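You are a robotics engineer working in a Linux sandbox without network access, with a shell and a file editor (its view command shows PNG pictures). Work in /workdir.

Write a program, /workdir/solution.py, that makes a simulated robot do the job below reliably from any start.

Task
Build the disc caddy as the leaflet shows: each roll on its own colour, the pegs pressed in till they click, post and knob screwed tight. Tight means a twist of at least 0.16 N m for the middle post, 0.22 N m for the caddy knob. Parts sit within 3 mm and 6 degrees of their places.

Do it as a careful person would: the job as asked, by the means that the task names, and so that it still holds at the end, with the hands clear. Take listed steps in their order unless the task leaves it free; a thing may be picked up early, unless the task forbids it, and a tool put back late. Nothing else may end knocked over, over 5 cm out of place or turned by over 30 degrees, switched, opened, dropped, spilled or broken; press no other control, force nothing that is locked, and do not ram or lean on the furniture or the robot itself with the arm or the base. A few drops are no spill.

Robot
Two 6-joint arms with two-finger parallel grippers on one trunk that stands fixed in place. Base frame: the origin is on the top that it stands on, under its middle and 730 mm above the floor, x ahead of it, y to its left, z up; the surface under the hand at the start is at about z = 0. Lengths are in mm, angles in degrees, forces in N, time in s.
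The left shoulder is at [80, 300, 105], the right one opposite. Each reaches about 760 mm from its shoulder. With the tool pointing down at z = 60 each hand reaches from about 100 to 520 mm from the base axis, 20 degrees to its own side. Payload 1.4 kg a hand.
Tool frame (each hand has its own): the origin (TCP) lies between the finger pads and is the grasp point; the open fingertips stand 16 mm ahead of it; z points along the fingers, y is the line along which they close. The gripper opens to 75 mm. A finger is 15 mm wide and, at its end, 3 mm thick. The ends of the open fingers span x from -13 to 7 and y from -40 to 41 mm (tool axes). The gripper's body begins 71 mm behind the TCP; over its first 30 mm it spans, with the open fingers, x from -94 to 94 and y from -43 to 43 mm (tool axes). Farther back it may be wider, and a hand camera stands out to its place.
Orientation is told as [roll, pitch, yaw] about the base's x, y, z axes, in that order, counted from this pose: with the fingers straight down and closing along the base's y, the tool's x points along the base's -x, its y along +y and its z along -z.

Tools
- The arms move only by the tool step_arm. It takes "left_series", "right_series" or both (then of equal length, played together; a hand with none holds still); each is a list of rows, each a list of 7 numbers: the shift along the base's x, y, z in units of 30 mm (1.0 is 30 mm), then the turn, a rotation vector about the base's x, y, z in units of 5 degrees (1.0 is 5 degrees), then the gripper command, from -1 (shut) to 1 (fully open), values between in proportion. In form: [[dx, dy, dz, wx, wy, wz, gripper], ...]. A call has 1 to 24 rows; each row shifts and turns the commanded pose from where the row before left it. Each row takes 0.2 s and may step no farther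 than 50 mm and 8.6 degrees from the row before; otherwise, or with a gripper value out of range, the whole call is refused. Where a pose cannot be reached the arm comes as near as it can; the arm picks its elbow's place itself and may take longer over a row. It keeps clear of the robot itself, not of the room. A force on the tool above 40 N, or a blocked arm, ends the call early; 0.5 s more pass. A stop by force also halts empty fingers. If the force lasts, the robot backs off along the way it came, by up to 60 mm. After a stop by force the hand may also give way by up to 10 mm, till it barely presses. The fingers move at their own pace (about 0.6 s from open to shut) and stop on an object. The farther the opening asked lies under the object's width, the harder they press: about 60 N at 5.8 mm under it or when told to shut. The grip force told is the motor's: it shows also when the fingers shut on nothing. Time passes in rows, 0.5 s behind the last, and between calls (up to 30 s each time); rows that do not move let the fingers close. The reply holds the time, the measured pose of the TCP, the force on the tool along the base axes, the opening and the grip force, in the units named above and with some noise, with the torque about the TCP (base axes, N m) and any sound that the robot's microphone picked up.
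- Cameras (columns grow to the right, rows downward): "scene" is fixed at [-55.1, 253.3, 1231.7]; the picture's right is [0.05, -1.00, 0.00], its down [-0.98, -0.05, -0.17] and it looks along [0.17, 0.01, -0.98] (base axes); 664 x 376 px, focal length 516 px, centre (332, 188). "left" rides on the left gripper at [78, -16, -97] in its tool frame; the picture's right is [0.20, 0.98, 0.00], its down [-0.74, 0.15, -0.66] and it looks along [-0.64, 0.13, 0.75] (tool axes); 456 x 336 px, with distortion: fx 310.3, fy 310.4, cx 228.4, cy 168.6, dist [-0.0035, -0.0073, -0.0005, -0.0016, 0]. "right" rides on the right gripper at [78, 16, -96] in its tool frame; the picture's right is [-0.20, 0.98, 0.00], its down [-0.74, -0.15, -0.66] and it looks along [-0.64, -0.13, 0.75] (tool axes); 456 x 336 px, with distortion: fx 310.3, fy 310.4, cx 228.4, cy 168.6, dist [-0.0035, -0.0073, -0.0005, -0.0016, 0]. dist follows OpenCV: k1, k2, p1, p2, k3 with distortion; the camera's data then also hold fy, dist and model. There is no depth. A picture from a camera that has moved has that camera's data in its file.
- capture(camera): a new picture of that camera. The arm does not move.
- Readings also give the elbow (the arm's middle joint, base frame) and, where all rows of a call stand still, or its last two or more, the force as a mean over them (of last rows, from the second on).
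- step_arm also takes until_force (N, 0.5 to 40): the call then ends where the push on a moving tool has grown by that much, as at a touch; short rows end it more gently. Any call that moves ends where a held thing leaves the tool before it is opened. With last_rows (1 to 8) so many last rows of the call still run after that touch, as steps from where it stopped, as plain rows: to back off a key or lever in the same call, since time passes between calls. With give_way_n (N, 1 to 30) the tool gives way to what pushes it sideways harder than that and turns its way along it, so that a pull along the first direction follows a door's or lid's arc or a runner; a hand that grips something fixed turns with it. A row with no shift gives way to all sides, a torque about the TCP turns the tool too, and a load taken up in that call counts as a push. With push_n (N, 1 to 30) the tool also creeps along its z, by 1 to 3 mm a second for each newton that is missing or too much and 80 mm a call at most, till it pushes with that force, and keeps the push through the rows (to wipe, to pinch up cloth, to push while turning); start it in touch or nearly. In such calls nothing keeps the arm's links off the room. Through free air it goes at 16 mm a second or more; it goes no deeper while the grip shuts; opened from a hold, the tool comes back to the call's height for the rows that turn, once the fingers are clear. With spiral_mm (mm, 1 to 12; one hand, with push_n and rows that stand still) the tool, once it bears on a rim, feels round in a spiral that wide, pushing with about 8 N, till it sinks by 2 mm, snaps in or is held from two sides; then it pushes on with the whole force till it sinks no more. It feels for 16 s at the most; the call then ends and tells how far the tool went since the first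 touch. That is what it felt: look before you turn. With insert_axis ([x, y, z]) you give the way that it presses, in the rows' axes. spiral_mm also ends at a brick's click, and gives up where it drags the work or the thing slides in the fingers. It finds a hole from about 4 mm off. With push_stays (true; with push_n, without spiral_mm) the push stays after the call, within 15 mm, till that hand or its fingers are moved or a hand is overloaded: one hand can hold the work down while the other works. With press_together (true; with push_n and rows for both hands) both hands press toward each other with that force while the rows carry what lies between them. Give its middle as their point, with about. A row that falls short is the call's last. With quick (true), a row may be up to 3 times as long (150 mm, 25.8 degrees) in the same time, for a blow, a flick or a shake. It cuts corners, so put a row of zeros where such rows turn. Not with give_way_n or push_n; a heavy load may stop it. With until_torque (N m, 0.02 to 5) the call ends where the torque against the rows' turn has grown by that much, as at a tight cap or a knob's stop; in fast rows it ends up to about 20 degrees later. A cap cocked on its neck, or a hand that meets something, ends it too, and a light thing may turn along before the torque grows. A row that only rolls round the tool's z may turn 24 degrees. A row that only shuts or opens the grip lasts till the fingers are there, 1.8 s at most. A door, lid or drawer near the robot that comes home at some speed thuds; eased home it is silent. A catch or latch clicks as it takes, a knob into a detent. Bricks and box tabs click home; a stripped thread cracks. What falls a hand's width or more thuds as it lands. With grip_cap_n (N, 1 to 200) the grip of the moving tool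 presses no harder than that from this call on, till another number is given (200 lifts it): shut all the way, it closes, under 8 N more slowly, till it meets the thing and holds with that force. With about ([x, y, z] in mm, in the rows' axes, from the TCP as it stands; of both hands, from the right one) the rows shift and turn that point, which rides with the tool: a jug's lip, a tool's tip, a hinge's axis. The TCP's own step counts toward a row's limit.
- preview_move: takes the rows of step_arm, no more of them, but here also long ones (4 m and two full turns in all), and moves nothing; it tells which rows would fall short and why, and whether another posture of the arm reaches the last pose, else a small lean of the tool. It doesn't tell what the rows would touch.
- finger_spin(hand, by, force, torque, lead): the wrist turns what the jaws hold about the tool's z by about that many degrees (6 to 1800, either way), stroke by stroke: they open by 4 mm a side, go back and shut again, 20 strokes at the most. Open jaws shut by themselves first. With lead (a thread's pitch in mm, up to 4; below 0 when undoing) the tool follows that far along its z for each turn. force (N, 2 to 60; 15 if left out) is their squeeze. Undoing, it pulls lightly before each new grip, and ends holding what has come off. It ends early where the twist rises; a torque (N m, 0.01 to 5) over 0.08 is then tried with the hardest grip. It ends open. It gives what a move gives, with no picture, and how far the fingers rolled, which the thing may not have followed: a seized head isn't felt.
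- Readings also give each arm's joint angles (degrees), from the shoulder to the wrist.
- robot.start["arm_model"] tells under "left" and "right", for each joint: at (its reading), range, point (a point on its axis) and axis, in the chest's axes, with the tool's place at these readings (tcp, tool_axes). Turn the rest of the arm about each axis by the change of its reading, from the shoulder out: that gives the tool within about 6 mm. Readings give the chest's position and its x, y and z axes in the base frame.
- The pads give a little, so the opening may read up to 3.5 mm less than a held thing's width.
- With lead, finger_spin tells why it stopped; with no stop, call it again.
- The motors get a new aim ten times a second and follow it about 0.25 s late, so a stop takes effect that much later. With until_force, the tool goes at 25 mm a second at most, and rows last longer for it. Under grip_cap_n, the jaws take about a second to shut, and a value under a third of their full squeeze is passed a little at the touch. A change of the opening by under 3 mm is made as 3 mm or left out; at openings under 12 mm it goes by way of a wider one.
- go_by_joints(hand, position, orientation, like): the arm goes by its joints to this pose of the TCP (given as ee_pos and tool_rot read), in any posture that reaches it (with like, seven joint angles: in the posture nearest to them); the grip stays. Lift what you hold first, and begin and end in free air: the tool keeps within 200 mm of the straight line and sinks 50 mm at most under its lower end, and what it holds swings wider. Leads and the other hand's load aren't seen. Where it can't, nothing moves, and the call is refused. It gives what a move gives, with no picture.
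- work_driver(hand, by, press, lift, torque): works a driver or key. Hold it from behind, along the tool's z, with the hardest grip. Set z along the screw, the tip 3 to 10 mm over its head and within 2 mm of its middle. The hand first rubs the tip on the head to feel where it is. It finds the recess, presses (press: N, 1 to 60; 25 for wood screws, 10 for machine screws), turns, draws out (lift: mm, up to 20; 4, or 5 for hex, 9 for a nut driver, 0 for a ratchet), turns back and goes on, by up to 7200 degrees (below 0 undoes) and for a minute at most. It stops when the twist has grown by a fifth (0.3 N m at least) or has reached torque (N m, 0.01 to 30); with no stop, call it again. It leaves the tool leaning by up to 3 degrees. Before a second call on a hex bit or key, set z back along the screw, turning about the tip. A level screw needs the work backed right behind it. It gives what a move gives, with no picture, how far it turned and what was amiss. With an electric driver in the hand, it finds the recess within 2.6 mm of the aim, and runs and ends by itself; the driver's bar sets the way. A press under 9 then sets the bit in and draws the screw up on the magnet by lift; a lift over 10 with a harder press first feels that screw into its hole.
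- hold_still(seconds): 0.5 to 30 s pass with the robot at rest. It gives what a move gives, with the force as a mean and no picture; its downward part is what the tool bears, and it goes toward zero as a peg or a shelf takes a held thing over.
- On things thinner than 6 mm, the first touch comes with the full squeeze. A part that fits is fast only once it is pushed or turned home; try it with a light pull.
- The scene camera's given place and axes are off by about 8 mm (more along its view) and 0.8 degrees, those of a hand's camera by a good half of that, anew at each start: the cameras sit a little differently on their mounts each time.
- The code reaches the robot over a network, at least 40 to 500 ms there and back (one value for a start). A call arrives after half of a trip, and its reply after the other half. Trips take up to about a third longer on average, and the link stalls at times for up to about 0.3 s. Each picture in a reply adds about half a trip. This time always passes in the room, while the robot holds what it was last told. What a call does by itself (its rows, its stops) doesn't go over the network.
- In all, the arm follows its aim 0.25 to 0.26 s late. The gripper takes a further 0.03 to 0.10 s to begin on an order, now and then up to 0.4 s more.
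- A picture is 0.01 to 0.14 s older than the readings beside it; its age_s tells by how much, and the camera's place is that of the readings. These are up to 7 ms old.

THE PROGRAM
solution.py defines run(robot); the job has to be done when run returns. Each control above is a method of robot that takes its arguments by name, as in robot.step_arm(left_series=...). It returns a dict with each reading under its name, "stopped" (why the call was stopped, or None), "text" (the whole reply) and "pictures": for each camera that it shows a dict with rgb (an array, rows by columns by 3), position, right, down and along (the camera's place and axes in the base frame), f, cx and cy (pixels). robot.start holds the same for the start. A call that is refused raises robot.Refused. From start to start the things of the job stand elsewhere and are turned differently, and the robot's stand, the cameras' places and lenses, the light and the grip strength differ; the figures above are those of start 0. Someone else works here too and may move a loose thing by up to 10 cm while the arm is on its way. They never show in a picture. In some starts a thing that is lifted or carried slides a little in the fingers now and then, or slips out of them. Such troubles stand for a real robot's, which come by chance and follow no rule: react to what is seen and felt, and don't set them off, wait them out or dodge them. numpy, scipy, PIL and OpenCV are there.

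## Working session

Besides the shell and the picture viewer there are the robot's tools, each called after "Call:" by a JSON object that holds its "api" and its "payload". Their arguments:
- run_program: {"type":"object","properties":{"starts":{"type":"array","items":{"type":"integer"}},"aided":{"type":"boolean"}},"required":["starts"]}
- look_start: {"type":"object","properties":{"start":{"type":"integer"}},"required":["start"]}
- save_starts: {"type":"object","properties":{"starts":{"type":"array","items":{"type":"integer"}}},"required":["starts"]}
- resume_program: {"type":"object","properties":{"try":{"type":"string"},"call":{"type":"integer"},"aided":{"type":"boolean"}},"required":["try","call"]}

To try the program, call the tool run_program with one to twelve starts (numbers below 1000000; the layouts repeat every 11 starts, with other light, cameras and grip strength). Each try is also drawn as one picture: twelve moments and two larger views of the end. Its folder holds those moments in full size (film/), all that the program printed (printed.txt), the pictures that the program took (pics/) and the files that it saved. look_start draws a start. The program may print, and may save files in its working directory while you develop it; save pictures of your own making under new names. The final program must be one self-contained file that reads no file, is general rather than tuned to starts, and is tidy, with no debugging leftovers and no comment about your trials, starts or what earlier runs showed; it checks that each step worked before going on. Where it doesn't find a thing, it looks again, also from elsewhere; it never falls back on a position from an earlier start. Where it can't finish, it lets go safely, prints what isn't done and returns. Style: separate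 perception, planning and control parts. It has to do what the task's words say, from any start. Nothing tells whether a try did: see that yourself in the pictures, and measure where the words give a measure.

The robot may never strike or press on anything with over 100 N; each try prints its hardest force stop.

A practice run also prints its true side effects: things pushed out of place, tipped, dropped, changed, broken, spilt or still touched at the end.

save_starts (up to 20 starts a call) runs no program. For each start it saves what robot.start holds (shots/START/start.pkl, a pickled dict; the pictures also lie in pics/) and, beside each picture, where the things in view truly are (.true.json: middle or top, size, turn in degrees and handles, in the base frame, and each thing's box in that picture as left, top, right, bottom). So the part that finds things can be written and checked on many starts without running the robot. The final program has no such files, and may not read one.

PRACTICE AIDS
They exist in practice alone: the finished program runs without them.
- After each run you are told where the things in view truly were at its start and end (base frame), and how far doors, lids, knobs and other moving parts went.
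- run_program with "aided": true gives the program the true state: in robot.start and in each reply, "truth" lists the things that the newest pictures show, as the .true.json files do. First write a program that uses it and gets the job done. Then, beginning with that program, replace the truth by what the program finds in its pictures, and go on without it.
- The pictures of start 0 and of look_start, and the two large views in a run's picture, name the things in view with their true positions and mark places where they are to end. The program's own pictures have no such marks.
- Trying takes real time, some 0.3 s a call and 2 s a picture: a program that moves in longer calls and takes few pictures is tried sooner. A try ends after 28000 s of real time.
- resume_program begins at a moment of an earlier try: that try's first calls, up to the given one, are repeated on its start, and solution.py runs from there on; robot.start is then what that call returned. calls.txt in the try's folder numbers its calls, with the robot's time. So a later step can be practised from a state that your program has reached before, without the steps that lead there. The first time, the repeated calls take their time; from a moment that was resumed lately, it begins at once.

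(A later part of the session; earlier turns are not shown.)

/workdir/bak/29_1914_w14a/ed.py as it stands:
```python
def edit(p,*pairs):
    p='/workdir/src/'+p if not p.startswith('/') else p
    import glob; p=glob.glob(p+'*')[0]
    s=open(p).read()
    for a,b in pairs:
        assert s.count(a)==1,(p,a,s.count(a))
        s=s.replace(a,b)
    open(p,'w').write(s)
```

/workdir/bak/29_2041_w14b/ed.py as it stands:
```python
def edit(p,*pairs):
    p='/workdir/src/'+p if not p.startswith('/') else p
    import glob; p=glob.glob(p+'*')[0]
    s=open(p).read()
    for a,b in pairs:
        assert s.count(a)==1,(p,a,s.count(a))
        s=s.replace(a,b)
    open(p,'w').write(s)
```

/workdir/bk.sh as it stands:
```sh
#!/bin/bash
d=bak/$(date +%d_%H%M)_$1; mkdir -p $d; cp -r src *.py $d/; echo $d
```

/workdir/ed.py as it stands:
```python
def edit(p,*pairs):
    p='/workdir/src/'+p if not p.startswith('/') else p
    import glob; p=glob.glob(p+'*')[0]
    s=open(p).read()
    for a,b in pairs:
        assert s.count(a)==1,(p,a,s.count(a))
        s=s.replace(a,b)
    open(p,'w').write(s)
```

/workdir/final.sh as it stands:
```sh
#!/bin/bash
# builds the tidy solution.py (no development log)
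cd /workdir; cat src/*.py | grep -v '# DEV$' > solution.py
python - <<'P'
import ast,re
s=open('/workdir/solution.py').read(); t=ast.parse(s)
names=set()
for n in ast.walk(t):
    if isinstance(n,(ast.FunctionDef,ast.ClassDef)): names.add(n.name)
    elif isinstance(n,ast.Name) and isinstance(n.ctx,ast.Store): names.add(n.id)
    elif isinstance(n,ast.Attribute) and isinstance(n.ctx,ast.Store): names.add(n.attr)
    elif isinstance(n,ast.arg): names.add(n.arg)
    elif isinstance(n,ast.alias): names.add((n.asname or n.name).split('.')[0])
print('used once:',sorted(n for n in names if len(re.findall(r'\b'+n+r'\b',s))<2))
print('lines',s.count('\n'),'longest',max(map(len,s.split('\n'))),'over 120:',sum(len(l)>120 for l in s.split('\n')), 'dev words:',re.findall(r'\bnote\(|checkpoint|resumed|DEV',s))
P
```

```bash
cd /workdir && awk 'length>120{print FILENAME": "FNR": "$0}' src/*.py | grep -v '# DEV$'; sed -n 1,140p solution.py
```

```text
src/60_control.py: 149:         """Push straight down at a point of the tool, harder and harder, until a click is heard or the tool gives way."""
"""Build the disc caddy: post, five rolls, ten pegs, lid, collar, knob."""

import contextlib
import copy
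import functools
import itertools
import math
import re
from dataclasses import dataclass, field, replace

import cv2
import numpy as np
from scipy.optimize import least_squares
from scipy.spatial.transform import Rotation


# ======================================================================================
# Geometry and kinematics (mm, degrees; a pose is a 4 x 4 matrix)
# ======================================================================================

UP = np.array([0.0, 0.0, 1.0])
TOOL_DOWN = np.diag([-1.0, 1.0, -1.0])
JOINT_RANGE = np.array([[-148, 173], [-88, 118], [2, 175], [-88, 88], [2, 178], [-118, 118]], float)
JOINT_STIFFNESS = np.radians([80, 80, 80, 10, 10, 10])
UPPER_ARM, FOREARM, WRIST = 264.0, np.array([245.0, 0.0, 60.0]), 74.0
WRIST_TO_TCP = np.array([-44.05, 0.0, -166.3])


def rot_x(angle):
    c, s = math.cos(math.radians(angle)), math.sin(math.radians(angle))
    return np.array([[1, 0, 0], [0, c, -s], [0, s, c]])


def rot_y(angle):
    c, s = math.cos(math.radians(angle)), math.sin(math.radians(angle))
    return np.array([[c, 0, s], [0, 1, 0], [-s, 0, c]])


def rot_z(angle):
    c, s = math.cos(math.radians(angle)), math.sin(math.radians(angle))
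    return np.array([[c, -s, 0], [s, c, 0], [0, 0, 1]])


def turn(rotvec):
    return cv2.Rodrigues(np.radians(np.asarray(rotvec, float)))[0]


def turn_vector(rotation):
    return Rotation.from_matrix(rotation).as_rotvec(degrees=True)


def pose_of(position=(0, 0, 0), rotation=None):
    pose = np.eye(4)
    pose[:3, 3] = position
    if rotation is not None:
        pose[:3, :3] = rotation
    return pose


def inverse(pose):
    return pose_of(-pose[:3, :3].T @ pose[:3, 3], pose[:3, :3].T)


def carry(pose, points):
    return np.asarray(points, float) @ pose[:3, :3].T + pose[:3, 3]


def shifted(pose, shift):
    return pose_of(pose[:3, 3] + shift, pose[:3, :3])


def raised(pose, height):
    return shifted(pose, height * UP)


def nudged(pose, step):
    """The pose shifted by step[:3] and turned about its own origin by step[3:]."""
    return pose_of(pose[:3, 3] + step[:3], turn(step[3:]) @ pose[:3, :3])


def difference(pose, origin):
    """The step for which nudged(origin, step) is pose."""
    return np.r_[pose[:3, 3] - origin[:3, 3], turn_vector(pose[:3, :3] @ origin[:3, :3].T)]


def swung(pose, centre, rotation):
    """The pose turned about a point."""
    return pose_of(centre + rotation @ (pose[:3, 3] - centre), rotation @ pose[:3, :3])


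def length(vector):
    return float(np.linalg.norm(vector))


def spans(points, others):
    """Distances as seen from above."""
    return np.hypot(points[..., 0] - others[..., 0], points[..., 1] - others[..., 1])


def unit(vectors):
    vectors = np.asarray(vectors, float)
    return vectors / np.maximum(np.linalg.norm(vectors, axis=-1, keepdims=True), 1e-9)


def heading(vector):
    return math.degrees(math.atan2(vector[1], vector[0]))


def polar(radius, angle):
    return radius * rot_z(angle)[:, 0]


def frames_along(axes, fronts):
    """Rotations whose z lies along axes and whose x points as nearly as it can along fronts."""
    across = unit(np.cross(axes, fronts))
    return np.stack([np.cross(across, axes), across, np.broadcast_to(axes, across.shape)], -1)


def tool_pose(position, yaw, pitch=0.0):
    """A tool that closes level, faces along yaw, and whose fingers point ahead by pitch."""
    return pose_of(position, rot_z(yaw) @ rot_y(-pitch) @ TOOL_DOWN)


def yaw_of(tool):
    return heading(tool[:3, 1]) - 90


class Chain:
    """The nominal kinematics of one arm."""

    def __init__(self, side):
        self.sign = 1.0 if side == "left" else -1.0
        self.foot = np.array([60.0, 300.0 * self.sign, 105.0])

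    def frames(self, q):
        """The tool pose, a point on each joint's axis, and the axes."""
        s = self.sign
        r1 = rot_z(-s * q[0])
        r4 = r1 @ rot_y(q[1] + q[2] + q[3] - 180)
        r5 = r4 @ rot_x(s * (q[4] - 90))
```

```bash
cd /workdir && python3 - <<'E'
from ed import edit
edit('60',('"""Push straight down at a point of the tool, harder and harder, until a click is heard or the tool gives way."""','"""Push straight down at a point of the tool, harder and harder, till a click is heard or the tool sinks."""'))
E
./final.sh && cp solution.py bak/solution_final2.py && ./bk.sh final2 && python3 -m py_compile solution.py && grep -n "open(\|pickle\|np.load\|imread\|imwrite\|truth" solution.py; grep -n "print(" solution.py
```

```text
used once: []
lines 2377 longest 120 over 120: 0 dev words: []
bak/29_2135_final2
2221:            print(f"Trouble: {trouble}")
2373:        print(f"Stopped: {trouble}")
2377:    print("Not done: " + ", ".join(left) if left else "The caddy is built.")
```

Call:
{"api": "run_program", "payload": {"starts": [194,195,196,197,198,199,200,201,202,203,204,205]}}

```text
start 194: the program ran to its end; ended at 1273 s after 951 calls; force stops 0; side effects: none; picture: runs/078_start194/film.png
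truly, at the start (base frame, mm): caddy base middle [281.0, 265.0, 18.0], turned -92.0 degrees; disc roll middle [305.0, 21.0, 24.0], turned 81.0 degrees; disc roll middle [94.0, 136.0, 24.0], turned 126.0 degrees; disc roll middle [303.0, 98.0, 24.0], turned 82.0 degrees; disc roll middle [195.0, -8.0, 24.0], turned 98.0 degrees; disc roll middle [392.0, 84.0, 24.0], turned 108.0 degrees; caddy lid middle [406.0, 522.0, 13.0], turned 89.0 degrees; brass collar middle [399.0, 4.0, 8.0], turned 110.0 degrees; guide peg middle [208.0, 626.0, 48.0], turned 69.0 degrees; guide peg middle [194.0, 589.0, 48.0], turned 69.0 degrees; guide peg middle [180.0, 552.0, 48.0], turned 69.0 degrees; guide peg middle [165.0, 514.0, 48.0], turned 69.0 degrees; guide peg middle [151.0, 477.0, 48.0], turned 69.0 degrees; guide peg middle [253.0, 609.0, 48.0], turned 69.0 degrees; middle post middle [319.0, -95.0, 72.0], turned 92.0 degrees; caddy knob middle [183.0, -99.0, 19.0], turned 108.0 degrees
truly, at the end (base frame, mm): caddy base middle [281.0, 265.0, 18.0], turned -92.0 degrees; disc roll middle [223.0, 268.0, 46.0], turned -1.0 degrees; disc roll middle [261.0, 210.0, 46.0], turned 173.0 degrees; disc roll middle [327.0, 229.0, 46.0], turned 127.0 degrees; disc roll middle [329.0, 298.0, 46.0], turned 165.0 degrees; disc roll middle [265.0, 322.0, 46.0], turned -152.0 degrees; caddy lid middle [281.0, 265.0, 127.0], turned 48.0 degrees; brass collar middle [281.0, 266.0, 148.0], turned 146.0 degrees; guide peg middle [365.0, 293.0, 64.0], turned 80.0 degrees; guide peg middle [333.0, 194.0, 64.0], turned 5.0 degrees; guide peg middle [229.0, 194.0, 64.0], turned -29.0 degrees; guide peg middle [197.0, 293.0, 64.0], turned 35.0 degrees; guide peg middle [281.0, 354.0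, 64.0], turned 14.0 degrees; guide peg middle [363.0, 232.0, 64.0], turned 49.0 degrees; guide peg middle [195.0, 244.0, 64.0], turned 69.0 degrees; guide peg middle [234.0, 340.0, 65.0], turned -2.0 degrees
Trouble: the lid is not where it was
The caddy is built.

start 195: the program ran to its end; ended at 1559 s after 875 calls; force stops 0; side effects: none; picture: runs/078_start195/film.png
truly, at the start (base frame, mm): caddy base middle [283.0, 153.0, 18.0], turned -83.0 degrees; disc roll middle [295.0, -97.0, 24.0], turned 89.0 degrees; disc roll middle [106.0, 83.0, 24.0], turned 96.0 degrees; disc roll middle [264.0, -15.0, 24.0], turned 115.0 degrees; disc roll middle [159.0, -103.0, 24.0], turned 69.0 degrees; disc roll middle [368.0, -12.0, 24.0], turned 88.0 degrees; caddy lid middle [419.0, 441.0, 13.0], turned 86.0 degrees; brass collar middle [385.0, -79.0, 8.0], turned 109.0 degrees; guide peg middle [146.0, 507.0, 48.0], turned 112.0 degrees; guide peg middle [161.0, 470.0, 48.0], turned 112.0 degrees; guide peg middle [176.0, 433.0, 48.0], turned 112.0 degrees; guide peg middle [192.0, 396.0, 48.0], turned 112.0 degrees; guide peg middle [207.0, 359.0, 48.0], turned 112.0 degrees; guide peg middle [190.0, 525.0, 48.0], turned 112.0 degrees; guide peg middle [205.0, 488.0, 48.0], turned 112.0 degrees; guide peg middle [221.0, 451.0, 48.0], turned 112.0 degrees
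truly, at the end (base frame, mm): caddy base middle [283.0, 153.0, 18.0], turned -83.0 degrees; disc roll middle [224.0, 145.0, 46.0], turned 16.0 degrees; disc roll middle [271.0, 97.0, 46.0], turned 110.0 degrees; disc roll middle [333.0, 126.0, 46.0], turned 105.0 degrees; disc roll middle [324.0, 194.0, 46.0], turned 149.0 degrees; disc roll middle [257.0, 206.0, 46.0], turned -153.0 degrees; caddy lid middle [283.0, 154.0, 127.0], turned 26.0 degrees; brass collar middle [282.0, 153.0, 148.0], turned 112.0 degrees; guide peg middle [345.0, 92.0, 65.0], turned 63.0 degrees; guide peg middle [243.0, 74.0, 64.0], turned 0.0 degrees; guide peg middle [195.0, 167.0, 64.0], turned 1.0 degrees; guide peg middle [268.0, 241.0, 64.0], turned 29.0 degrees; guide peg middle [328.0, 229.0, 64.0], turned 45.0 degrees; guide peg middle [361.0, 194.0, 65.0], turned 112.0 degrees; guide peg middle [369.0, 134.0, 65.0], turned 16.0 degrees; guide peg middle [291.0, 66.0, 64.0], turned -3.0 degrees
The caddy is built.

start 196: the program ran to its end; ended at 1483 s after 1153 calls; force stops 0; side effects: none; picture: runs/078_start196/film.png
truly, at the start (base frame, mm): caddy base middle [260.0, 47.0, 18.0], turned -88.0 degrees; disc roll middle [294.0, -179.0, 24.0], turned 75.0 degrees; disc roll middle [154.0, -114.0, 24.0], turned 102.0 degrees; disc roll middle [291.0, -107.0, 24.0], turned 88.0 degrees; disc roll middle [168.0, -195.0, 24.0], turned 83.0 degrees; disc roll middle [396.0, -104.0, 24.0], turned 94.0 degrees; caddy lid middle [482.0, 301.0, 13.0], turned 99.0 degrees; brass collar middle [375.0, -166.0, 8.0], turned 85.0 degrees; guide peg middle [189.0, 338.0, 48.0], turned 74.0 degrees; guide peg middle [177.0, 299.0, 48.0], turned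 74.0 degrees; guide peg middle [166.0, 261.0, 48.0], turned 74.0 degrees; guide peg middle [155.0, 222.0, 48.0], turned 74.0 degrees; guide peg middle [235.0, 324.0, 48.0], turned 74.0 degrees; guide peg middle [223.0, 286.0, 48.0], turned 74.0 degrees; guide peg middle [212.0, 247.0, 48.0], turned 74.0 degrees; guide peg middle [201.0, 209.0, 48.0], turned 74.0 degrees
truly, at the end (base frame, mm): caddy base middle [261.0, 47.0, 18.0], turned -88.0 degrees; disc roll middle [203.0, 45.0, 46.0], turned 127.0 degrees; disc roll middle [245.0, -8.0, 46.0], turned 71.0 degrees; disc roll middle [309.0, 15.0, 46.0], turned 74.0 degrees; disc roll middle [307.0, 83.0, 46.0], turned 70.0 degrees; disc roll middle [241.0, 100.0, 46.0], turned 41.0 degrees; caddy lid middle [260.0, 48.0, 127.0], turned 61.0 degrees; brass collar middle [261.0, 47.0, 148.0], turned 59.0 degrees; guide peg middle [343.0, 80.0, 64.0], turned -56.0 degrees; guide peg middle [255.0, 135.0, 64.0], turned -25.0 degrees; guide peg middle [175.0, 69.0, 64.0], turned -31.0 degrees; guide peg middle [213.0, -28.0, 64.0], turned -31.0 degrees; guide peg middle [317.0, -22.0, 64.0], turned -12.0 degrees; guide peg middle [313.0, 118.0, 64.0], turned 19.0 degrees; guide peg middle [209.0, 119.0, 64.0], turned 45.0 degrees; guide peg middle [176.0, 21.0, 64.0], turned -19.0 degrees
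Trouble: the knob is not where it was
Trouble: the knob is out of reach
Trouble: the knob is out of reach
Trouble: the knob is out of reach
Trouble: stopped on the way: out of reach
Trouble: the knob is out of reach
Trouble: stopped on the way: out of reach
Trouble: stopped on the way: out of reach
Stopped: too many attempts at one step
Not done: knob

start 197: the program ran to its end; ended at 1500 s after 877 calls; force stops 0; side effects: none; picture: runs/078_start197/film.png
truly, at the start (base frame, mm): caddy base middle [297.0, 262.0, 18.0], turned -93.0 degrees; disc roll middle [290.0, 10.0, 24.0], turned 77.0 degrees; disc roll middle [125.0, 133.0, 24.0], turned 101.0 degrees; disc roll middle [273.0, 84.0, 24.0], turned 86.0 degrees; disc roll middle [187.0, 2.0, 24.0], turned 50.0 degrees; disc roll middle [384.0, 95.0, 24.0], turned 72.0 degrees; caddy lid middle [433.0, 531.0, 13.0], turned 90.0 degrees; brass collar middle [352.0, -2.0, 8.0], turned 79.0 degrees; guide peg middle [121.0, 588.0, 48.0], turned 108.0 degrees; guide peg middle [133.0, 550.0, 48.0], turned 108.0 degrees; guide peg middle [146.0, 512.0, 48.0], turned 108.0 degrees; guide peg middle [158.0, 474.0, 48.0], turned 108.0 degrees; guide peg middle [167.0, 603.0, 48.0], turned 108.0 degrees; guide peg middle [179.0, 565.0, 48.0], turned 108.0 degrees; guide peg middle [191.0, 527.0, 48.0], turned 108.0 degrees; middle post middle [436.0, -24.0, 72.0], turned 111.0 degrees
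truly, at the end (base frame, mm): caddy base middle [297.0, 262.0, 18.0], turned -93.0 degrees; disc roll middle [239.0, 265.0, 46.0], turned -1.0 degrees; disc roll middle [276.0, 207.0, 46.0], turned 128.0 degrees; disc roll middle [341.0, 225.0, 46.0], turned 133.0 degrees; disc roll middle [345.0, 292.0, 46.0], turned 117.0 degrees; disc roll middle [281.0, 318.0, 46.0], turned 169.0 degrees; caddy lid middle [297.0, 263.0, 127.0], turned 48.0 degrees; brass collar middle [297.0, 263.0, 148.0], turned 116.0 degrees; guide peg middle [252.0, 338.0, 64.0], turned 24.0 degrees; guide peg middle [211.0, 243.0, 64.0], turned 8.0 degrees; guide peg middle [289.0, 174.0, 64.0], turned 15.0 degrees; guide peg middle [378.0, 227.0, 64.0], turned 57.0 degrees; guide peg middle [381.0, 288.0, 64.0], turned 78.0 degrees; guide peg middle [298.0, 350.0, 64.0], turned 48.0 degrees; guide peg middle [213.0, 291.0, 64.0], turned -17.0 degrees; guide peg middle [243.0, 192.0, 64.0], turned 64.0 degrees
The caddy is built.

start 198: the program ran to its end; ended at 1464 s after 1105 calls; force stops 0; side effects: none; picture: runs/078_start198/film.png
truly, at the start (base frame, mm): caddy base middle [283.0, 427.0, 18.0], turned -92.0 degrees; disc roll middle [227.0, 147.0, 24.0], turned 96.0 degrees; disc roll middle [172.0, 244.0, 24.0], turned 96.0 degrees; disc roll middle [243.0, 248.0, 24.0], turned 85.0 degrees; disc roll middle [114.0, 126.0, 24.0], turned 86.0 degrees; disc roll middle [351.0, 251.0, 24.0], turned 100.0 degrees; caddy lid middle [321.0, 715.0, 13.0], turned 97.0 degrees; brass collar middle [365.0, 179.0, 8.0], turned 81.0 degrees; guide peg middle [72.0, 555.0, 48.0], turned 90.0 degrees; guide peg middle [120.0, 675.0, 48.0], turned 90.0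 degrees; guide peg middle [120.0, 595.0, 48.0], turned 90.0 degrees; middle post middle [349.0, 88.0, 72.0], turned 99.0 degrees; caddy knob middle [221.0, 71.0, 19.0], turned 71.0 degrees; leaflet middle [524.0, -267.0, 133.0], turned -90.0 degrees; leaflet middle [529.0, 311.0, 133.0], turned -83.0 degrees; tree foot middle [255.0, -327.0, 16.0], turned -90.0 degrees
truly, at the end (base frame, mm): caddy base middle [283.0, 427.0, 18.0], turned -92.0 degrees; disc roll middle [225.0, 430.0, 46.0], turned 126.0 degrees; disc roll middle [262.0, 373.0, 46.0], turned 24.0 degrees; disc roll middle [329.0, 390.0, 46.0], turned 105.0 degrees; disc roll middle [332.0, 458.0, 46.0], turned 155.0 degrees; disc roll middle [267.0, 482.0, 46.0], turned 176.0 degrees; caddy lid middle [282.0, 427.0, 127.0], turned 64.0 degrees; brass collar middle [283.0, 427.0, 148.0], turned 139.0 degrees; guide peg middle [335.0, 355.0, 64.0], turned 99.0 degrees; guide peg middle [231.0, 356.0, 65.0], turned 12.0 degrees; guide peg middle [199.0, 455.0, 64.0], turned 51.0 degrees; guide peg middle [340.0, 494.0, 64.0], turned 22.0 degrees; guide peg middle [367.0, 454.0, 64.0], turned -60.0 degrees; guide peg middle [365.0, 393.0, 64.0], turned 16.0 degrees; guide peg middle [276.0, 339.0, 64.0], turned 20.0 degrees; guide peg middle [197.0, 406.0, 64.0], turned 73.0 degrees
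Trouble: stopped on the way: stopped in row 5 (left hand): the held thing left the tool; the commanded pose is now the measured one
Trouble: stopped on the way: stopped in row 19 (left hand): the held thing left the tool; the commanded pose is now the measured one
The caddy is built.

start 199: the program ran to its end; ended at 1547 s after 1130 calls; force stops 0; side effects: none; picture: runs/078_start199/film.png
truly, at the start (base frame, mm): caddy base middle [271.0, 271.0, 18.0], turned -95.0 degrees; disc roll middle [274.0, -3.0, 24.0], turned 86.0 degrees; disc roll middle [100.0, 146.0, 24.0], turned 88.0 degrees; disc roll middle [259.0, 116.0, 24.0], turned 91.0 degrees; disc roll middle [122.0, 42.0, 24.0], turned 100.0 degrees; disc roll middle [364.0, 59.0, 24.0], turned 64.0 degrees; caddy lid middle [434.0, 539.0, 13.0], turned 82.0 degrees; brass collar middle [376.0, -11.0, 8.0], turned 64.0 degrees; guide peg middle [171.0, 600.0, 48.0], turned 96.0 degrees; guide peg middle [175.0, 561.0, 48.0], turned 96.0 degrees; guide peg middle [179.0, 521.0, 48.0], turned 96.0 degrees; guide peg middle [183.0, 481.0, 48.0], turned 96.0 degrees; guide peg middle [187.0, 441.0, 48.0], turned 96.0 degrees; guide peg middle [219.0, 605.0, 48.0], turned 96.0 degrees; guide peg middle [223.0, 565.0, 48.0], turned 96.0 degrees; guide peg middle [227.0, 526.0, 48.0], turned 96.0 degrees
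truly, at the end (base frame, mm): caddy base middle [271.0, 271.0, 18.0], turned -95.0 degrees; disc roll middle [212.0, 276.0, 46.0], turned 7.0 degrees; disc roll middle [247.0, 219.0, 46.0], turned 46.0 degrees; disc roll middle [314.0, 234.0, 46.0], turned 134.0 degrees; disc roll middle [320.0, 300.0, 46.0], turned 170.0 degrees; disc roll middle [257.0, 327.0, 46.0], turned 165.0 degrees; caddy lid middle [271.0, 271.0, 127.0], turned 43.0 degrees; brass collar middle [271.0, 271.0, 148.0], turned 104.0 degrees; guide peg middle [319.0, 197.0, 64.0], turned 65.0 degrees; guide peg middle [215.0, 203.0, 64.0], turned 34.0 degrees; guide peg middle [188.0, 303.0, 64.0], turned -29.0 degrees; guide peg middle [275.0, 359.0, 64.0], turned 47.0 degrees; guide peg middle [331.0, 336.0, 64.0], turned 54.0 degrees; guide peg middle [356.0, 294.0, 64.0], turned 75.0 degrees; guide peg middle [350.0, 234.0, 64.0], turned 36.0 degrees; guide peg middle [260.0, 184.0, 64.0], turned 13.0 degrees
Trouble: stopped on the way: stopped in row 5 (left hand): the held thing left the tool; the commanded pose is now the measured one
Trouble: the white roll is not where it was
The caddy is built.

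start 200: the program ran to its end; ended at 1360 s after 915 calls; force stops 0; side effects: none; picture: runs/078_start200/film.png
truly, at the start (base frame, mm): caddy base middle [322.0, 357.0, 18.0], turned -95.0 degrees; disc roll middle [296.0, 115.0, 24.0], turned 97.0 degrees; disc roll middle [134.0, 224.0, 24.0], turned 99.0 degrees; disc roll middle [214.0, 187.0, 24.0], turned 93.0 degrees; disc roll middle [107.0, 121.0, 24.0], turned 54.0 degrees; caddy lid middle [427.0, 602.0, 13.0], turned 86.0 degrees; brass collar middle [354.0, 70.0, 8.0], turned 82.0 degrees; guide peg middle [164.0, 708.0, 48.0], turned 75.0 degrees; guide peg middle [154.0, 670.0, 48.0], turned 75.0 degrees; guide peg middle [144.0, 631.0, 48.0], turned 75.0 degrees; guide peg middle [133.0, 593.0, 48.0], turned 75.0 degrees; guide peg middle [123.0, 554.0, 48.0], turned 75.0 degrees; guide peg middle [211.0, 696.0, 48.0], turned 75.0 degrees; guide peg middle [200.0, 657.0, 48.0], turned 75.0 degrees; guide peg middle [190.0, 619.0, 48.0], turned 75.0 degrees; guide peg middle [180.0, 580.0, 48.0], turned 75.0 degrees
truly, at the end (base frame, mm): caddy base middle [322.0, 357.0, 18.0], turned -95.0 degrees; disc roll middle [264.0, 362.0, 46.0], turned -89.0 degrees; disc roll middle [372.0, 387.0, 46.0], turned 131.0 degrees; disc roll middle [309.0, 413.0, 46.0], turned 138.0 degrees; caddy lid middle [322.0, 357.0, 127.0], turned 59.0 degrees; brass collar middle [322.0, 357.0, 148.0], turned -93.0 degrees; guide peg middle [407.0, 380.0, 64.0], turned 108.0 degrees; guide peg middle [240.0, 389.0, 64.0], turned 24.0 degrees; guide peg middle [235.0, 341.0, 64.0], turned 59.0 degrees; guide peg middle [280.0, 434.0, 64.0], turned 38.0 degrees; guide peg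 middle [383.0, 421.0, 64.0], turned 24.0 degrees; middle post middle [322.0, 357.0, 94.0], turned -155.0 degrees; caddy knob middle [322.0, 357.0, 175.0], turned -168.0 degrees; tree foot middle [305.0, -378.0, 16.0], turned -90.0 degrees; peg block middle [167.0, 625.0, 9.0], turned -105.0 degrees; blossom disc middle [229.0, -187.0, 35.0], turned -90.0 degrees
Trouble: the peg did not click
Trouble: stopped on the way: stopped in row 6 (left hand): the held thing left the tool; the commanded pose is now the measured one
The caddy is built.

start 201: the program ran to its end; ended at 1261 s after 909 calls; force stops 0; side effects: none; picture: runs/078_start201/film.png
truly, at the start (base frame, mm): caddy base middle [297.0, 276.0, 18.0], turned -91.0 degrees; disc roll middle [321.0, 17.0, 24.0], turned 86.0 degrees; disc roll middle [115.0, 109.0, 24.0], turned 126.0 degrees; disc roll middle [290.0, 112.0, 24.0], turned 83.0 degrees; disc roll middle [209.0, 62.0, 24.0], turned 102.0 degrees; disc roll middle [372.0, 121.0, 24.0], turned 73.0 degrees; caddy lid middle [401.0, 532.0, 13.0], turned 95.0 degrees; guide peg middle [146.0, 588.0, 48.0], turned 95.0 degrees; guide peg middle [149.0, 548.0, 48.0], turned 95.0 degrees; guide peg middle [153.0, 508.0, 48.0], turned 95.0 degrees; guide peg middle [194.0, 592.0, 48.0], turned 95.0 degrees; middle post middle [353.0, -58.0, 72.0], turned 91.0 degrees; caddy knob middle [224.0, -89.0, 19.0], turned 112.0 degrees; blossom disc middle [381.0, -288.0, 35.0], turned -90.0 degrees; blossom disc middle [343.0, -288.0, 35.0], turned -90.0 degrees; blossom disc middle [305.0, -288.0, 35.0], turned -90.0 degrees
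truly, at the end (base frame, mm): caddy base middle [296.0, 276.0, 18.0], turned -92.0 degrees; disc roll middle [238.0, 277.0, 46.0], turned 8.0 degrees; disc roll middle [277.0, 221.0, 46.0], turned 132.0 degrees; disc roll middle [342.0, 240.0, 46.0], turned 123.0 degrees; disc roll middle [343.0, 309.0, 46.0], turned 159.0 degrees; disc roll middle [280.0, 333.0, 46.0], turned 168.0 degrees; caddy lid middle [297.0, 277.0, 127.0], turned 54.0 degrees; brass collar middle [296.0, 277.0, 148.0], turned 134.0 degrees; guide peg middle [349.0, 205.0, 64.0], turned -69.0 degrees; guide peg middle [245.0, 204.0, 64.0], turned -5.0 degrees; guide peg middle [212.0, 303.0, 64.0], turned -35.0 degrees; guide peg middle [296.0, 365.0, 65.0], turned 37.0 degrees; guide peg middle [353.0, 344.0, 64.0], turned 75.0 degrees; guide peg middle [380.0, 304.0, 65.0], turned 81.0 degrees; guide peg middle [378.0, 244.0, 64.0], turned 35.0 degrees; guide peg middle [291.0, 188.0, 64.0], turned 9.0 degrees
The caddy is built.

start 202: the program ran to its end; ended at 1288 s after 894 calls; force stops 0; side effects: none; picture: runs/078_start202/film.png
truly, at the start (base frame, mm): caddy base middle [318.0, 265.0, 18.0], turned -88.0 degrees; disc roll middle [307.0, -5.0, 24.0], turned 89.0 degrees; disc roll middle [124.0, 135.0, 24.0], turned 84.0 degrees; disc roll middle [205.0, 107.0, 24.0], turned 104.0 degrees; disc roll middle [221.0, -4.0, 24.0], turned 100.0 degrees; disc roll middle [295.0, 74.0, 24.0], turned 96.0 degrees; caddy lid middle [432.0, 516.0, 13.0], turned 93.0 degrees; brass collar middle [397.0, 6.0, 8.0], turned 122.0 degrees; guide peg middle [171.0, 592.0, 48.0], turned 66.0 degrees; guide peg middle [155.0, 556.0, 48.0], turned 66.0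 degrees; guide peg middle [138.0, 519.0, 48.0], turned 66.0 degrees; guide peg middle [122.0, 483.0, 48.0], turned 66.0 degrees; guide peg middle [105.0, 447.0, 48.0], turned 66.0 degrees; guide peg middle [215.0, 573.0, 48.0], turned 66.0 degrees; middle post middle [336.0, -73.0, 72.0], turned 68.0 degrees; caddy knob middle [136.0, 35.0, 19.0], turned 66.0 degrees
truly, at the end (base frame, mm): caddy base middle [318.0, 265.0, 18.0], turned -88.0 degrees; disc roll middle [261.0, 263.0, 46.0], turned 16.0 degrees; disc roll middle [302.0, 209.0, 46.0], turned 123.0 degrees; disc roll middle [366.0, 232.0, 46.0], turned 83.0 degrees; disc roll middle [364.0, 300.0, 46.0], turned 161.0 degrees; disc roll middle [299.0, 319.0, 46.0], turned -148.0 degrees; caddy lid middle [318.0, 265.0, 127.0], turned 54.0 degrees; brass collar middle [318.0, 264.0, 148.0], turned 150.0 degrees; guide peg middle [400.0, 298.0, 64.0], turned 24.0 degrees; guide peg middle [375.0, 197.0, 64.0], turned -27.0 degrees; guide peg middle [271.0, 190.0, 64.0], turned -39.0 degrees; guide peg middle [232.0, 286.0, 64.0], turned 18.0 degrees; guide peg middle [311.0, 353.0, 64.0], turned -32.0 degrees; guide peg middle [402.0, 237.0, 64.0], turned 7.0 degrees; guide peg middle [318.0, 176.0, 64.0], turned -24.0 degrees; guide peg middle [234.0, 238.0, 65.0], turned -21.0 degrees
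The caddy is built.

start 203: the program ran to its end; ended at 1470 s after 952 calls; force stops 0; side effects: none; picture: runs/078_start203/film.png
truly, at the start (base frame, mm): caddy base middle [298.0, 257.0, 18.0], turned -81.0 degrees; disc roll middle [337.0, -38.0, 24.0], turned 119.0 degrees; disc roll middle [122.0, 160.0, 24.0], turned 117.0 degrees; disc roll middle [252.0, 74.0, 24.0], turned 88.0 degrees; disc roll middle [156.0, 62.0, 24.0], turned 56.0 degrees; disc roll middle [370.0, 69.0, 24.0], turned 111.0 degrees; caddy lid middle [414.0, 531.0, 13.0], turned 82.0 degrees; brass collar middle [436.0, 86.0, 8.0], turned 100.0 degrees; guide peg middle [98.0, 447.0, 48.0], turned 58.0 degrees; middle post middle [437.0, -74.0, 72.0], turned 79.0 degrees; caddy knob middle [176.0, -55.0, 19.0], turned 89.0 degrees; blossom disc middle [381.0, -288.0, 35.0], turned -90.0 degrees; blossom disc middle [343.0, -288.0, 35.0], turned -90.0 degrees; blossom disc middle [305.0, -288.0, 35.0], turned -90.0 degrees; blossom rack middle [305.0, -288.0, 12.0], turned -90.0 degrees; blossom disc middle [362.0, -188.0, 35.0], turned -90.0 degrees
truly, at the end (base frame, mm): caddy base middle [298.0, 257.0, 18.0], turned -81.0 degrees; disc roll middle [240.0, 249.0, 46.0], turned 39.0 degrees; disc roll middle [288.0, 200.0, 46.0], turned 159.0 degrees; disc roll middle [349.0, 231.0, 46.0], turned 154.0 degrees; disc roll middle [339.0, 299.0, 46.0], turned 132.0 degrees; disc roll middle [271.0, 309.0, 46.0], turned 92.0 degrees; caddy lid middle [298.0, 257.0, 127.0], turned 40.0 degrees; brass collar middle [298.0, 256.0, 148.0], turned 102.0 degrees; guide peg middle [375.0, 300.0, 64.0], turned 5.0 degrees; guide peg middle [362.0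, 197.0, 64.0], turned -28.0 degrees; guide peg middle [260.0, 177.0, 64.0], turned -42.0 degrees; guide peg middle [210.0, 268.0, 64.0], turned -70.0 degrees; guide peg middle [281.0, 343.0, 64.0], turned -38.0 degrees; guide peg middle [384.0, 240.0, 64.0], turned 16.0 degrees; guide peg middle [308.0, 169.0, 64.0], turned -21.0 degrees; guide peg middle [218.0, 220.0, 64.0], turned -25.0 degrees
Trouble: stopped on the way: stopped in row 6 (left hand): the held thing left the tool; the commanded pose is now the measured one
The caddy is built.

start 204: the program ran to its end; ended at 1813 s after 1147 calls; force stops 0; side effects: none; picture: runs/078_start204/film.png
truly, at the start (base frame, mm): caddy base middle [248.0, 312.0, 18.0], turned -97.0 degrees; disc roll middle [270.0, 44.0, 24.0], turned 84.0 degrees; disc roll middle [156.0, 136.0, 24.0], turned 78.0 degrees; disc roll middle [254.0, 148.0, 24.0], turned 94.0 degrees; disc roll middle [190.0, 52.0, 24.0], turned 84.0 degrees; disc roll middle [374.0, 140.0, 24.0], turned 101.0 degrees; caddy lid middle [385.0, 576.0, 13.0], turned 86.0 degrees; brass collar middle [352.0, 52.0, 8.0], turned 107.0 degrees; guide peg middle [105.0, 619.0, 48.0], turned 104.0 degrees; guide peg middle [114.0, 581.0, 48.0], turned 104.0 degrees; middle post middle [348.0, -32.0, 72.0], turned 57.0 degrees; caddy knob middle [130.0, -37.0, 19.0], turned 120.0 degrees; blossom disc middle [331.0, -237.0, 35.0], turned -90.0 degrees; leaflet middle [524.0, -367.0, 133.0], turned -90.0 degrees; blossom disc middle [293.0, -238.0, 35.0], turned -90.0 degrees; leaflet middle [540.0, 224.0, 133.0], turned -87.0 degrees
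truly, at the end (base frame, mm): caddy base middle [248.0, 312.0, 18.0], turned -97.0 degrees; disc roll middle [191.0, 320.0, 46.0], turned -103.0 degrees; disc roll middle [223.0, 259.0, 46.0], turned 58.0 degrees; disc roll middle [289.0, 273.0, 46.0], turned 135.0 degrees; disc roll middle [299.0, 339.0, 46.0], turned 141.0 degrees; disc roll middle [237.0, 368.0, 46.0], turned -174.0 degrees; caddy lid middle [248.0, 312.0, 127.0], turned 50.0 degrees; brass collar middle [248.0, 312.0, 148.0], turned 152.0 degrees; guide peg middle [167.0, 347.0, 64.0], turned 87.0 degrees; guide peg middle [256.0, 400.0, 65.0], turned 36.0 degrees; guide peg middle [334.0, 332.0, 64.0], turned -67.0 degrees; guide peg middle [327.0, 272.0, 64.0], turned 48.0 degrees; guide peg middle [234.0, 225.0, 64.0], turned 7.0 degrees; guide peg middle [208.0, 391.0, 64.0], turned 75.0 degrees; middle post middle [248.0, 312.0, 94.0], turned 169.0 degrees; caddy knob middle [248.0, 312.0, 175.0], turned -142.0 degrees
Trouble: the yellow roll is not where it was
The caddy is built.

start 205: the program ran to its end; ended at 1264 s after 940 calls; force stops 0; side effects: none; picture: runs/078_start205/film.png
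truly, at the start (base frame, mm): caddy base middle [281.0, 265.0, 18.0], turned -92.0 degrees; disc roll middle [305.0, 21.0, 24.0], turned 81.0 degrees; disc roll middle [94.0, 136.0, 24.0], turned 126.0 degrees; disc roll middle [303.0, 98.0, 24.0], turned 82.0 degrees; disc roll middle [195.0, -8.0, 24.0], turned 98.0 degrees; disc roll middle [392.0, 84.0, 24.0], turned 108.0 degrees; caddy lid middle [406.0, 522.0, 13.0], turned 89.0 degrees; brass collar middle [399.0, 4.0, 8.0], turned 110.0 degrees; guide peg middle [208.0, 626.0, 48.0], turned 69.0 degrees; guide peg middle [194.0, 589.0, 48.0], turned 69.0 degrees; guide peg middle [180.0, 552.0, 48.0], turned 69.0 degrees; guide peg middle [165.0, 514.0, 48.0], turned 69.0 degrees; guide peg middle [151.0, 477.0, 48.0], turned 69.0 degrees; guide peg middle [253.0, 609.0, 48.0], turned 69.0 degrees; guide peg middle [239.0, 572.0, 48.0], turned 69.0 degrees; guide peg middle [224.0, 534.0, 48.0], turned 69.0 degrees
truly, at the end (base frame, mm): caddy base middle [281.0, 265.0, 18.0], turned -92.0 degrees; disc roll middle [224.0, 268.0, 46.0], turned -1.0 degrees; disc roll middle [261.0, 211.0, 46.0], turned 167.0 degrees; disc roll middle [325.0, 229.0, 46.0], turned 127.0 degrees; disc roll middle [328.0, 297.0, 46.0], turned 152.0 degrees; disc roll middle [265.0, 320.0, 46.0], turned -152.0 degrees; caddy lid middle [280.0, 266.0, 127.0], turned 46.0 degrees; brass collar middle [281.0, 266.0, 148.0], turned 145.0 degrees; guide peg middle [365.0, 293.0, 64.0], turned 79.0 degrees; guide peg middle [333.0, 194.0, 64.0], turned 1.0 degrees; guide peg middle [229.0, 194.0, 64.0], turned -27.0 degrees; guide peg middle [197.0, 293.0, 65.0], turned 35.0 degrees; guide peg middle [281.0, 354.0, 64.0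], turned 9.0 degrees; guide peg middle [363.0, 232.0, 64.0], turned 59.0 degrees; guide peg middle [274.0, 177.0, 64.0], turned -25.0 degrees; guide peg middle [195.0, 244.0, 64.0], turned 62.0 degrees
Trouble: the green roll is not where it was
The caddy is built.
```

```bash
cd /workdir && cmp solution.py bak/solution_final2.py && ls runs/078_start196 && cat runs/078_start196/printed.txt && tail -n 150 runs/078_start196/calls.txt | cut -c1-200 | grep -v preview_move | tail -n 60
```

```text
calls.txt
film
film.png
pics
printed.txt
solution.py
Trouble: the knob is not where it was
Trouble: the knob is out of reach
Trouble: the knob is out of reach
Trouble: the knob is out of reach
Trouble: stopped on the way: out of reach
Trouble: the knob is out of reach
Trouble: stopped on the way: out of reach
Trouble: stopped on the way: out of reach
Stopped: too many attempts at one step
Not done: knob
1025 1367.8 s step_arm
1026 1368.8 s step_arm
1027 1369.0 s capture
1028 1371.8 s step_arm
1029 1373.0 s step_arm
1030 1374.6 s step_arm
1031 1375.7 s step_arm
1032 1380.2 s step_arm
1061 1395.3 s step_arm
1062 1396.3 s step_arm
1063 1401.2 s step_arm
1064 1401.5 s capture
1065 1403.3 s step_arm
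1066 1403.6 s capture
1067 1407.3 s step_arm
1068 1407.5 s capture
1069 1413.4 s step_arm
1070 1414.7 s step_arm
1104 1435.9 s step_arm
1105 1436.9 s step_arm
1106 1437.1 s capture
1107 1439.6 s step_arm
1108 1440.5 s step_arm
1109 1442.0 s step_arm
1110 1443.6 s step_arm
1111 1448.6 s step_arm
1146 1470.6 s step_arm
1147 1471.6 s step_arm
1148 1471.8 s capture
1149 1474.7 s step_arm
1150 1475.7 s step_arm
1151 1477.4 s step_arm
1152 1478.8 s step_arm
1153 1482.5 s step_arm
```

View /workdir/runs/078_start196/film.png

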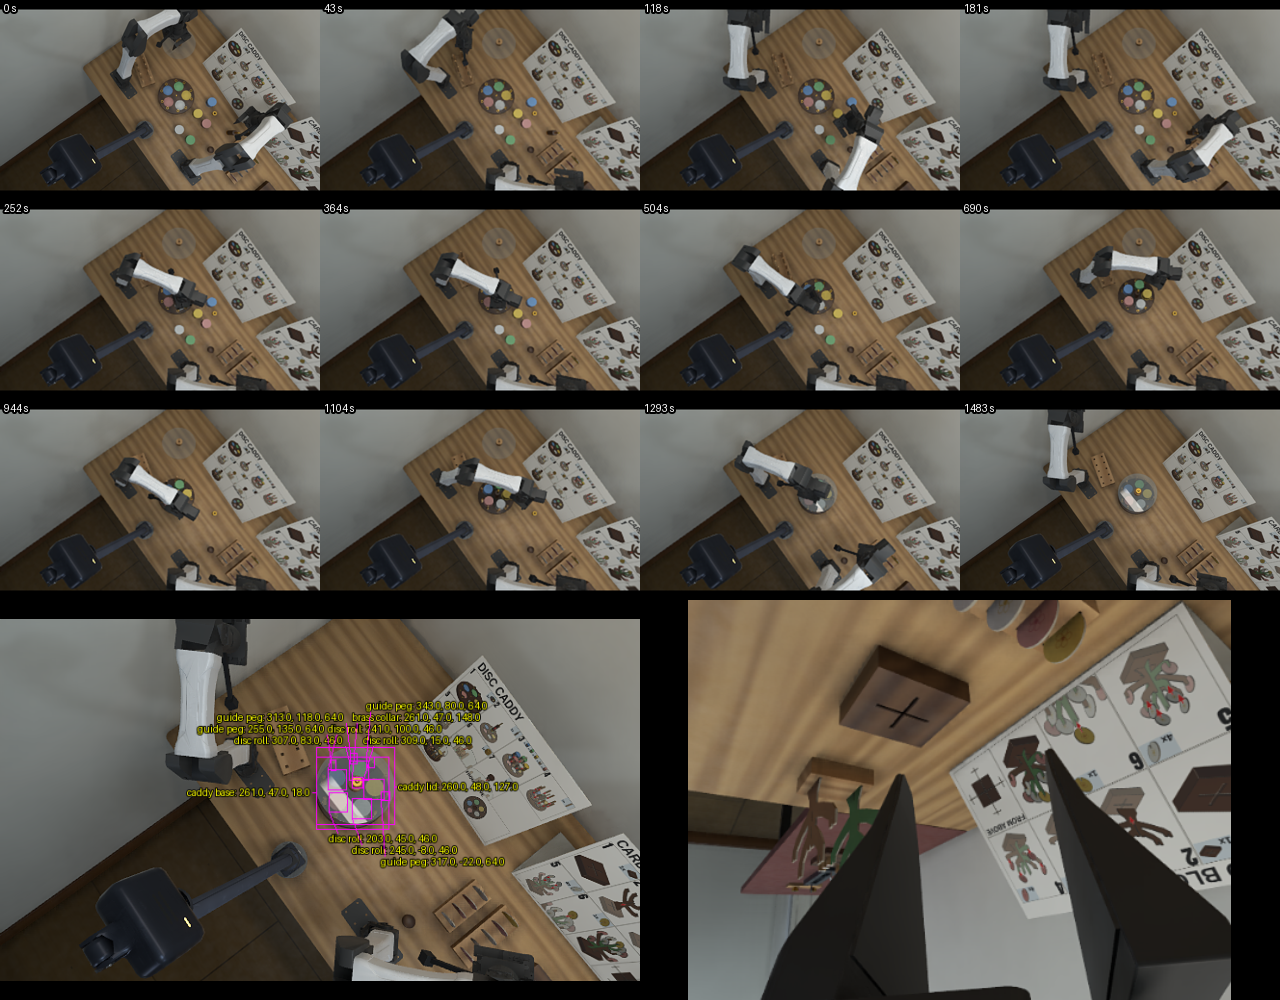

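```bash
cd /workdir && cat src/80_job.py
```

```text
# ======================================================================================
# The job
# ======================================================================================

ATTEMPTS = 8


class Job:
    """The leaflet's steps. The arm nearer to the base builds; the other hands it what it cannot reach."""

    def __init__(self, robot):
        self.robot = robot
        self.world = World(View(robot.start["pictures"]["scene"]))
        left, right = Arm(robot, "left"), Arm(robot, "right")
        self.builder, self.helper = Worker(left, right, self.world), Worker(right, left, self.world)

    def build(self):
        self.persist(self.survey)
        for step in self.world.steps:
            while parts := [part for part in step if not part.mounted]:
                part = self.choose(parts)
                note("=====", part.kind.name)  # DEV
                self.persist(self.mount, part)
                checkpoint(self, str(sum(part.mounted for part in self.world.parts)))  # DEV

    def choose(self, parts):
        """Of the parts of one step, one that can be taken straight to its seat, those hemmed in by the room first.

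        Any peg may go into any socket."""
        known = [part for part in parts if part.pose is not None]
        known.sort(key=lambda part: self.world.room.clearance(part.position[None]))
        for part, place in itertools.product(known, parts):
            if part.kind is place.kind and len(parts) > 1:
                seat = carry(self.world.base.pose, place.seat)
                if self.builder.planner(part).best_grip(part, seat) is not None:
                    part.seat, place.seat = place.seat, part.seat
                    return part
        return parts[0]

    @contextlib.contextmanager
    def tolerating_trouble(self):
        try:
            yield
        except (Trouble, self.robot.Refused) as trouble:
            print(f"Trouble: {trouble}")
            note("TROUBLE", trouble)  # DEV

    def persist(self, step, *arguments):
        """Do a step; after trouble, back off and try again."""
        for attempt in range(ATTEMPTS):
            with self.tolerating_trouble():
                for worker in (self.helper, self.builder) if attempt else ():
                    worker.back_off()
                return step(*arguments)
        raise Trouble("too many attempts at one step")

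    def survey(self):
        """Find the base, calibrate the nearer arm on it, and find the parts."""
        for _ in range(2):
            self.helper.park()
            views = self.builder.scan(10)
            base, score = max((search_base([view]) for view in views), key=lambda found: found[1])
            note("base", base[:3, 3], score)  # DEV
            reach = [length(base[:3, 3] - worker.arm.model.foot) for worker in (self.builder, self.helper)]
            if score > FOUND and reach[0] < reach[1] + 30:
                close_views = self.builder.calibrate(base[:3, 3])
                return self.world.take_in(self.builder.arm.revise(views) + close_views[::3])
            self.builder, self.helper = self.helper, self.builder
        raise Trouble("the base is not found")

    def call_helper(self):
        self.builder.park()
        if not self.helper.arm.calibrated:
            self.helper.calibrate(self.world.base.position)

    def find(self, part):
        """Look for a part round where it was last seen, then all over the table with each arm."""
        world, views = self.world, []
        if part.last_seen is not None:
            views = self.builder.scan(3, spots_round(part.last_seen, NEIGHBOURHOOD, 30))
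            if world.search_again(views, part, SURE, part.last_seen):
                return
        views += self.builder.scan(10)
        if (world.search_again(views, part, SURE) or part.kind is not PEG and world.search_fallen(views, part)
                or world.search_again(views, part, FOUND)):
            return
        self.call_helper()
        views = self.helper.scan(8)
        self.helper.park()
        if not world.search_again(views, part, FOUND):
            raise Trouble(f"the {part.kind.name} is not found")

    def find_base(self):
        views = self.builder.scan(3, spots_round(self.world.base.position, NEIGHBOURHOOD, 30))
        if not self.world.search_base_again(views):
            raise Trouble("the base is not found")

    def relay(self, part, seat):
        """Stand a part where the builder can take it to its seat, if need be with a steeply leaning hand."""
        def shift(worker, steep):
            planner = worker.planner(part)
            for spot in planner.free_spots(part, taker.model.foot)[:25]:
                grip = planner.best_grip(part, spot, steep)
                if grip is not None and taker.best_grip(replace(part, pose=pose_of(spot)), seat) is not None:
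                    worker.pick(part, grip)
                    worker.put_down(spot)
                    return True
            return False

        taker = self.builder.planner(part)
        for steep in (False, True):
            if shift(self.builder, steep):
                return
            self.call_helper()
            shifted_by_helper = shift(self.helper, steep)
            self.helper.park()
            if shifted_by_helper:
                return
        if not self.world.room.allow_closer():
            self.world.lose(part)
        raise Trouble(f"the {part.kind.name} is out of reach")

    def make_room(self, part):
        """If a fallen part cannot be stood up from where it lies, lay it in a better place."""
        planner = self.builder.planner(part)
        spots = planner.free_spots(part, planner.model.foot)[:25]
        plan = all(planner.best_grip(part, spot) is None for spot in spots) and planner.turning_round(part, spots)
        if plan:
            grip, pose, tool = plan
            self.builder.pick(part, grip)
            self.builder.lay_down(tool)
            part.pose = pose

    def set_aside(self, worker):
        """Stand the part in a hand on the table."""
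        planner, part = worker.planner(), worker.part
        spots = (spot for spot in planner.free_spots(part, self.builder.arm.model.foot)
                 if planner.giving(part.kind, worker.held, spot)[0] > 0)
        spot = next(spots, None)
        if spot is None:
            raise Trouble(f"there is no room to put the {part.kind.name} down")
        worker.put_down(spot)

    def fetch(self, part):
        """Get a part into the builder's hand."""
        seat = carry(self.world.base.pose, part.seat)
        if part.pose is None:
            self.find(part)
        if part.lying:
            self.make_room(part)
        grip = None if part.lying else self.builder.planner(part).best_grip(part, seat)
        if grip is None:
            self.relay(part, seat)
            grip = self.builder.planner(part).best_grip(part, seat)
        if grip is None:
            raise Trouble(f"the {part.kind.name} cannot be taken")
        self.builder.pick(part, grip)

    def mount(self, part):
        builder = self.builder
        if self.helper.part is not None:
            self.set_aside(self.helper)
            self.helper.park()
        if self.world.base_in_doubt:
            self.find_base()
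        if builder.part is not None and builder.awkward:
            self.set_aside(builder)
        if builder.part is None and not part.threaded:
            self.fetch(part)
        if part.kind is PEG:
            builder.press_in()
        elif not part.kind.tight:
            builder.set_in()
        else:
            if not part.threaded:
                builder.start_thread()
            builder.screw_tight(part)

    def clear_hand(self, worker):
        """Put down what a hand still holds, upright if that can be done, and take the hand away."""
        with self.tolerating_trouble():
            worker.back_off()
            if worker.part is not None:
                self.set_aside(worker)
        if worker.part is not None:
            for spot in worker.planner().free_spots(worker.part, worker.arm.model.foot)[:ATTEMPTS]:
                with self.tolerating_trouble():
                    worker.lay_down(tool_pose(spot + 20 * UP, worker.arm.model.bearing(spot)))
                    break
        with self.tolerating_trouble():
            worker.park()


def run(robot):
    job = Job(robot)
    job = resumed(robot, job)  # DEV
    try:
        job.build()
    except Exception as trouble:
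        print(f"Stopped: {trouble}")
    for worker in (job.builder, job.helper):
        job.clear_hand(worker)
    left = [part.kind.name for step in job.world.steps for part in step if not part.mounted]
    print("Not done: " + ", ".join(left) if left else "The caddy is built.")
```

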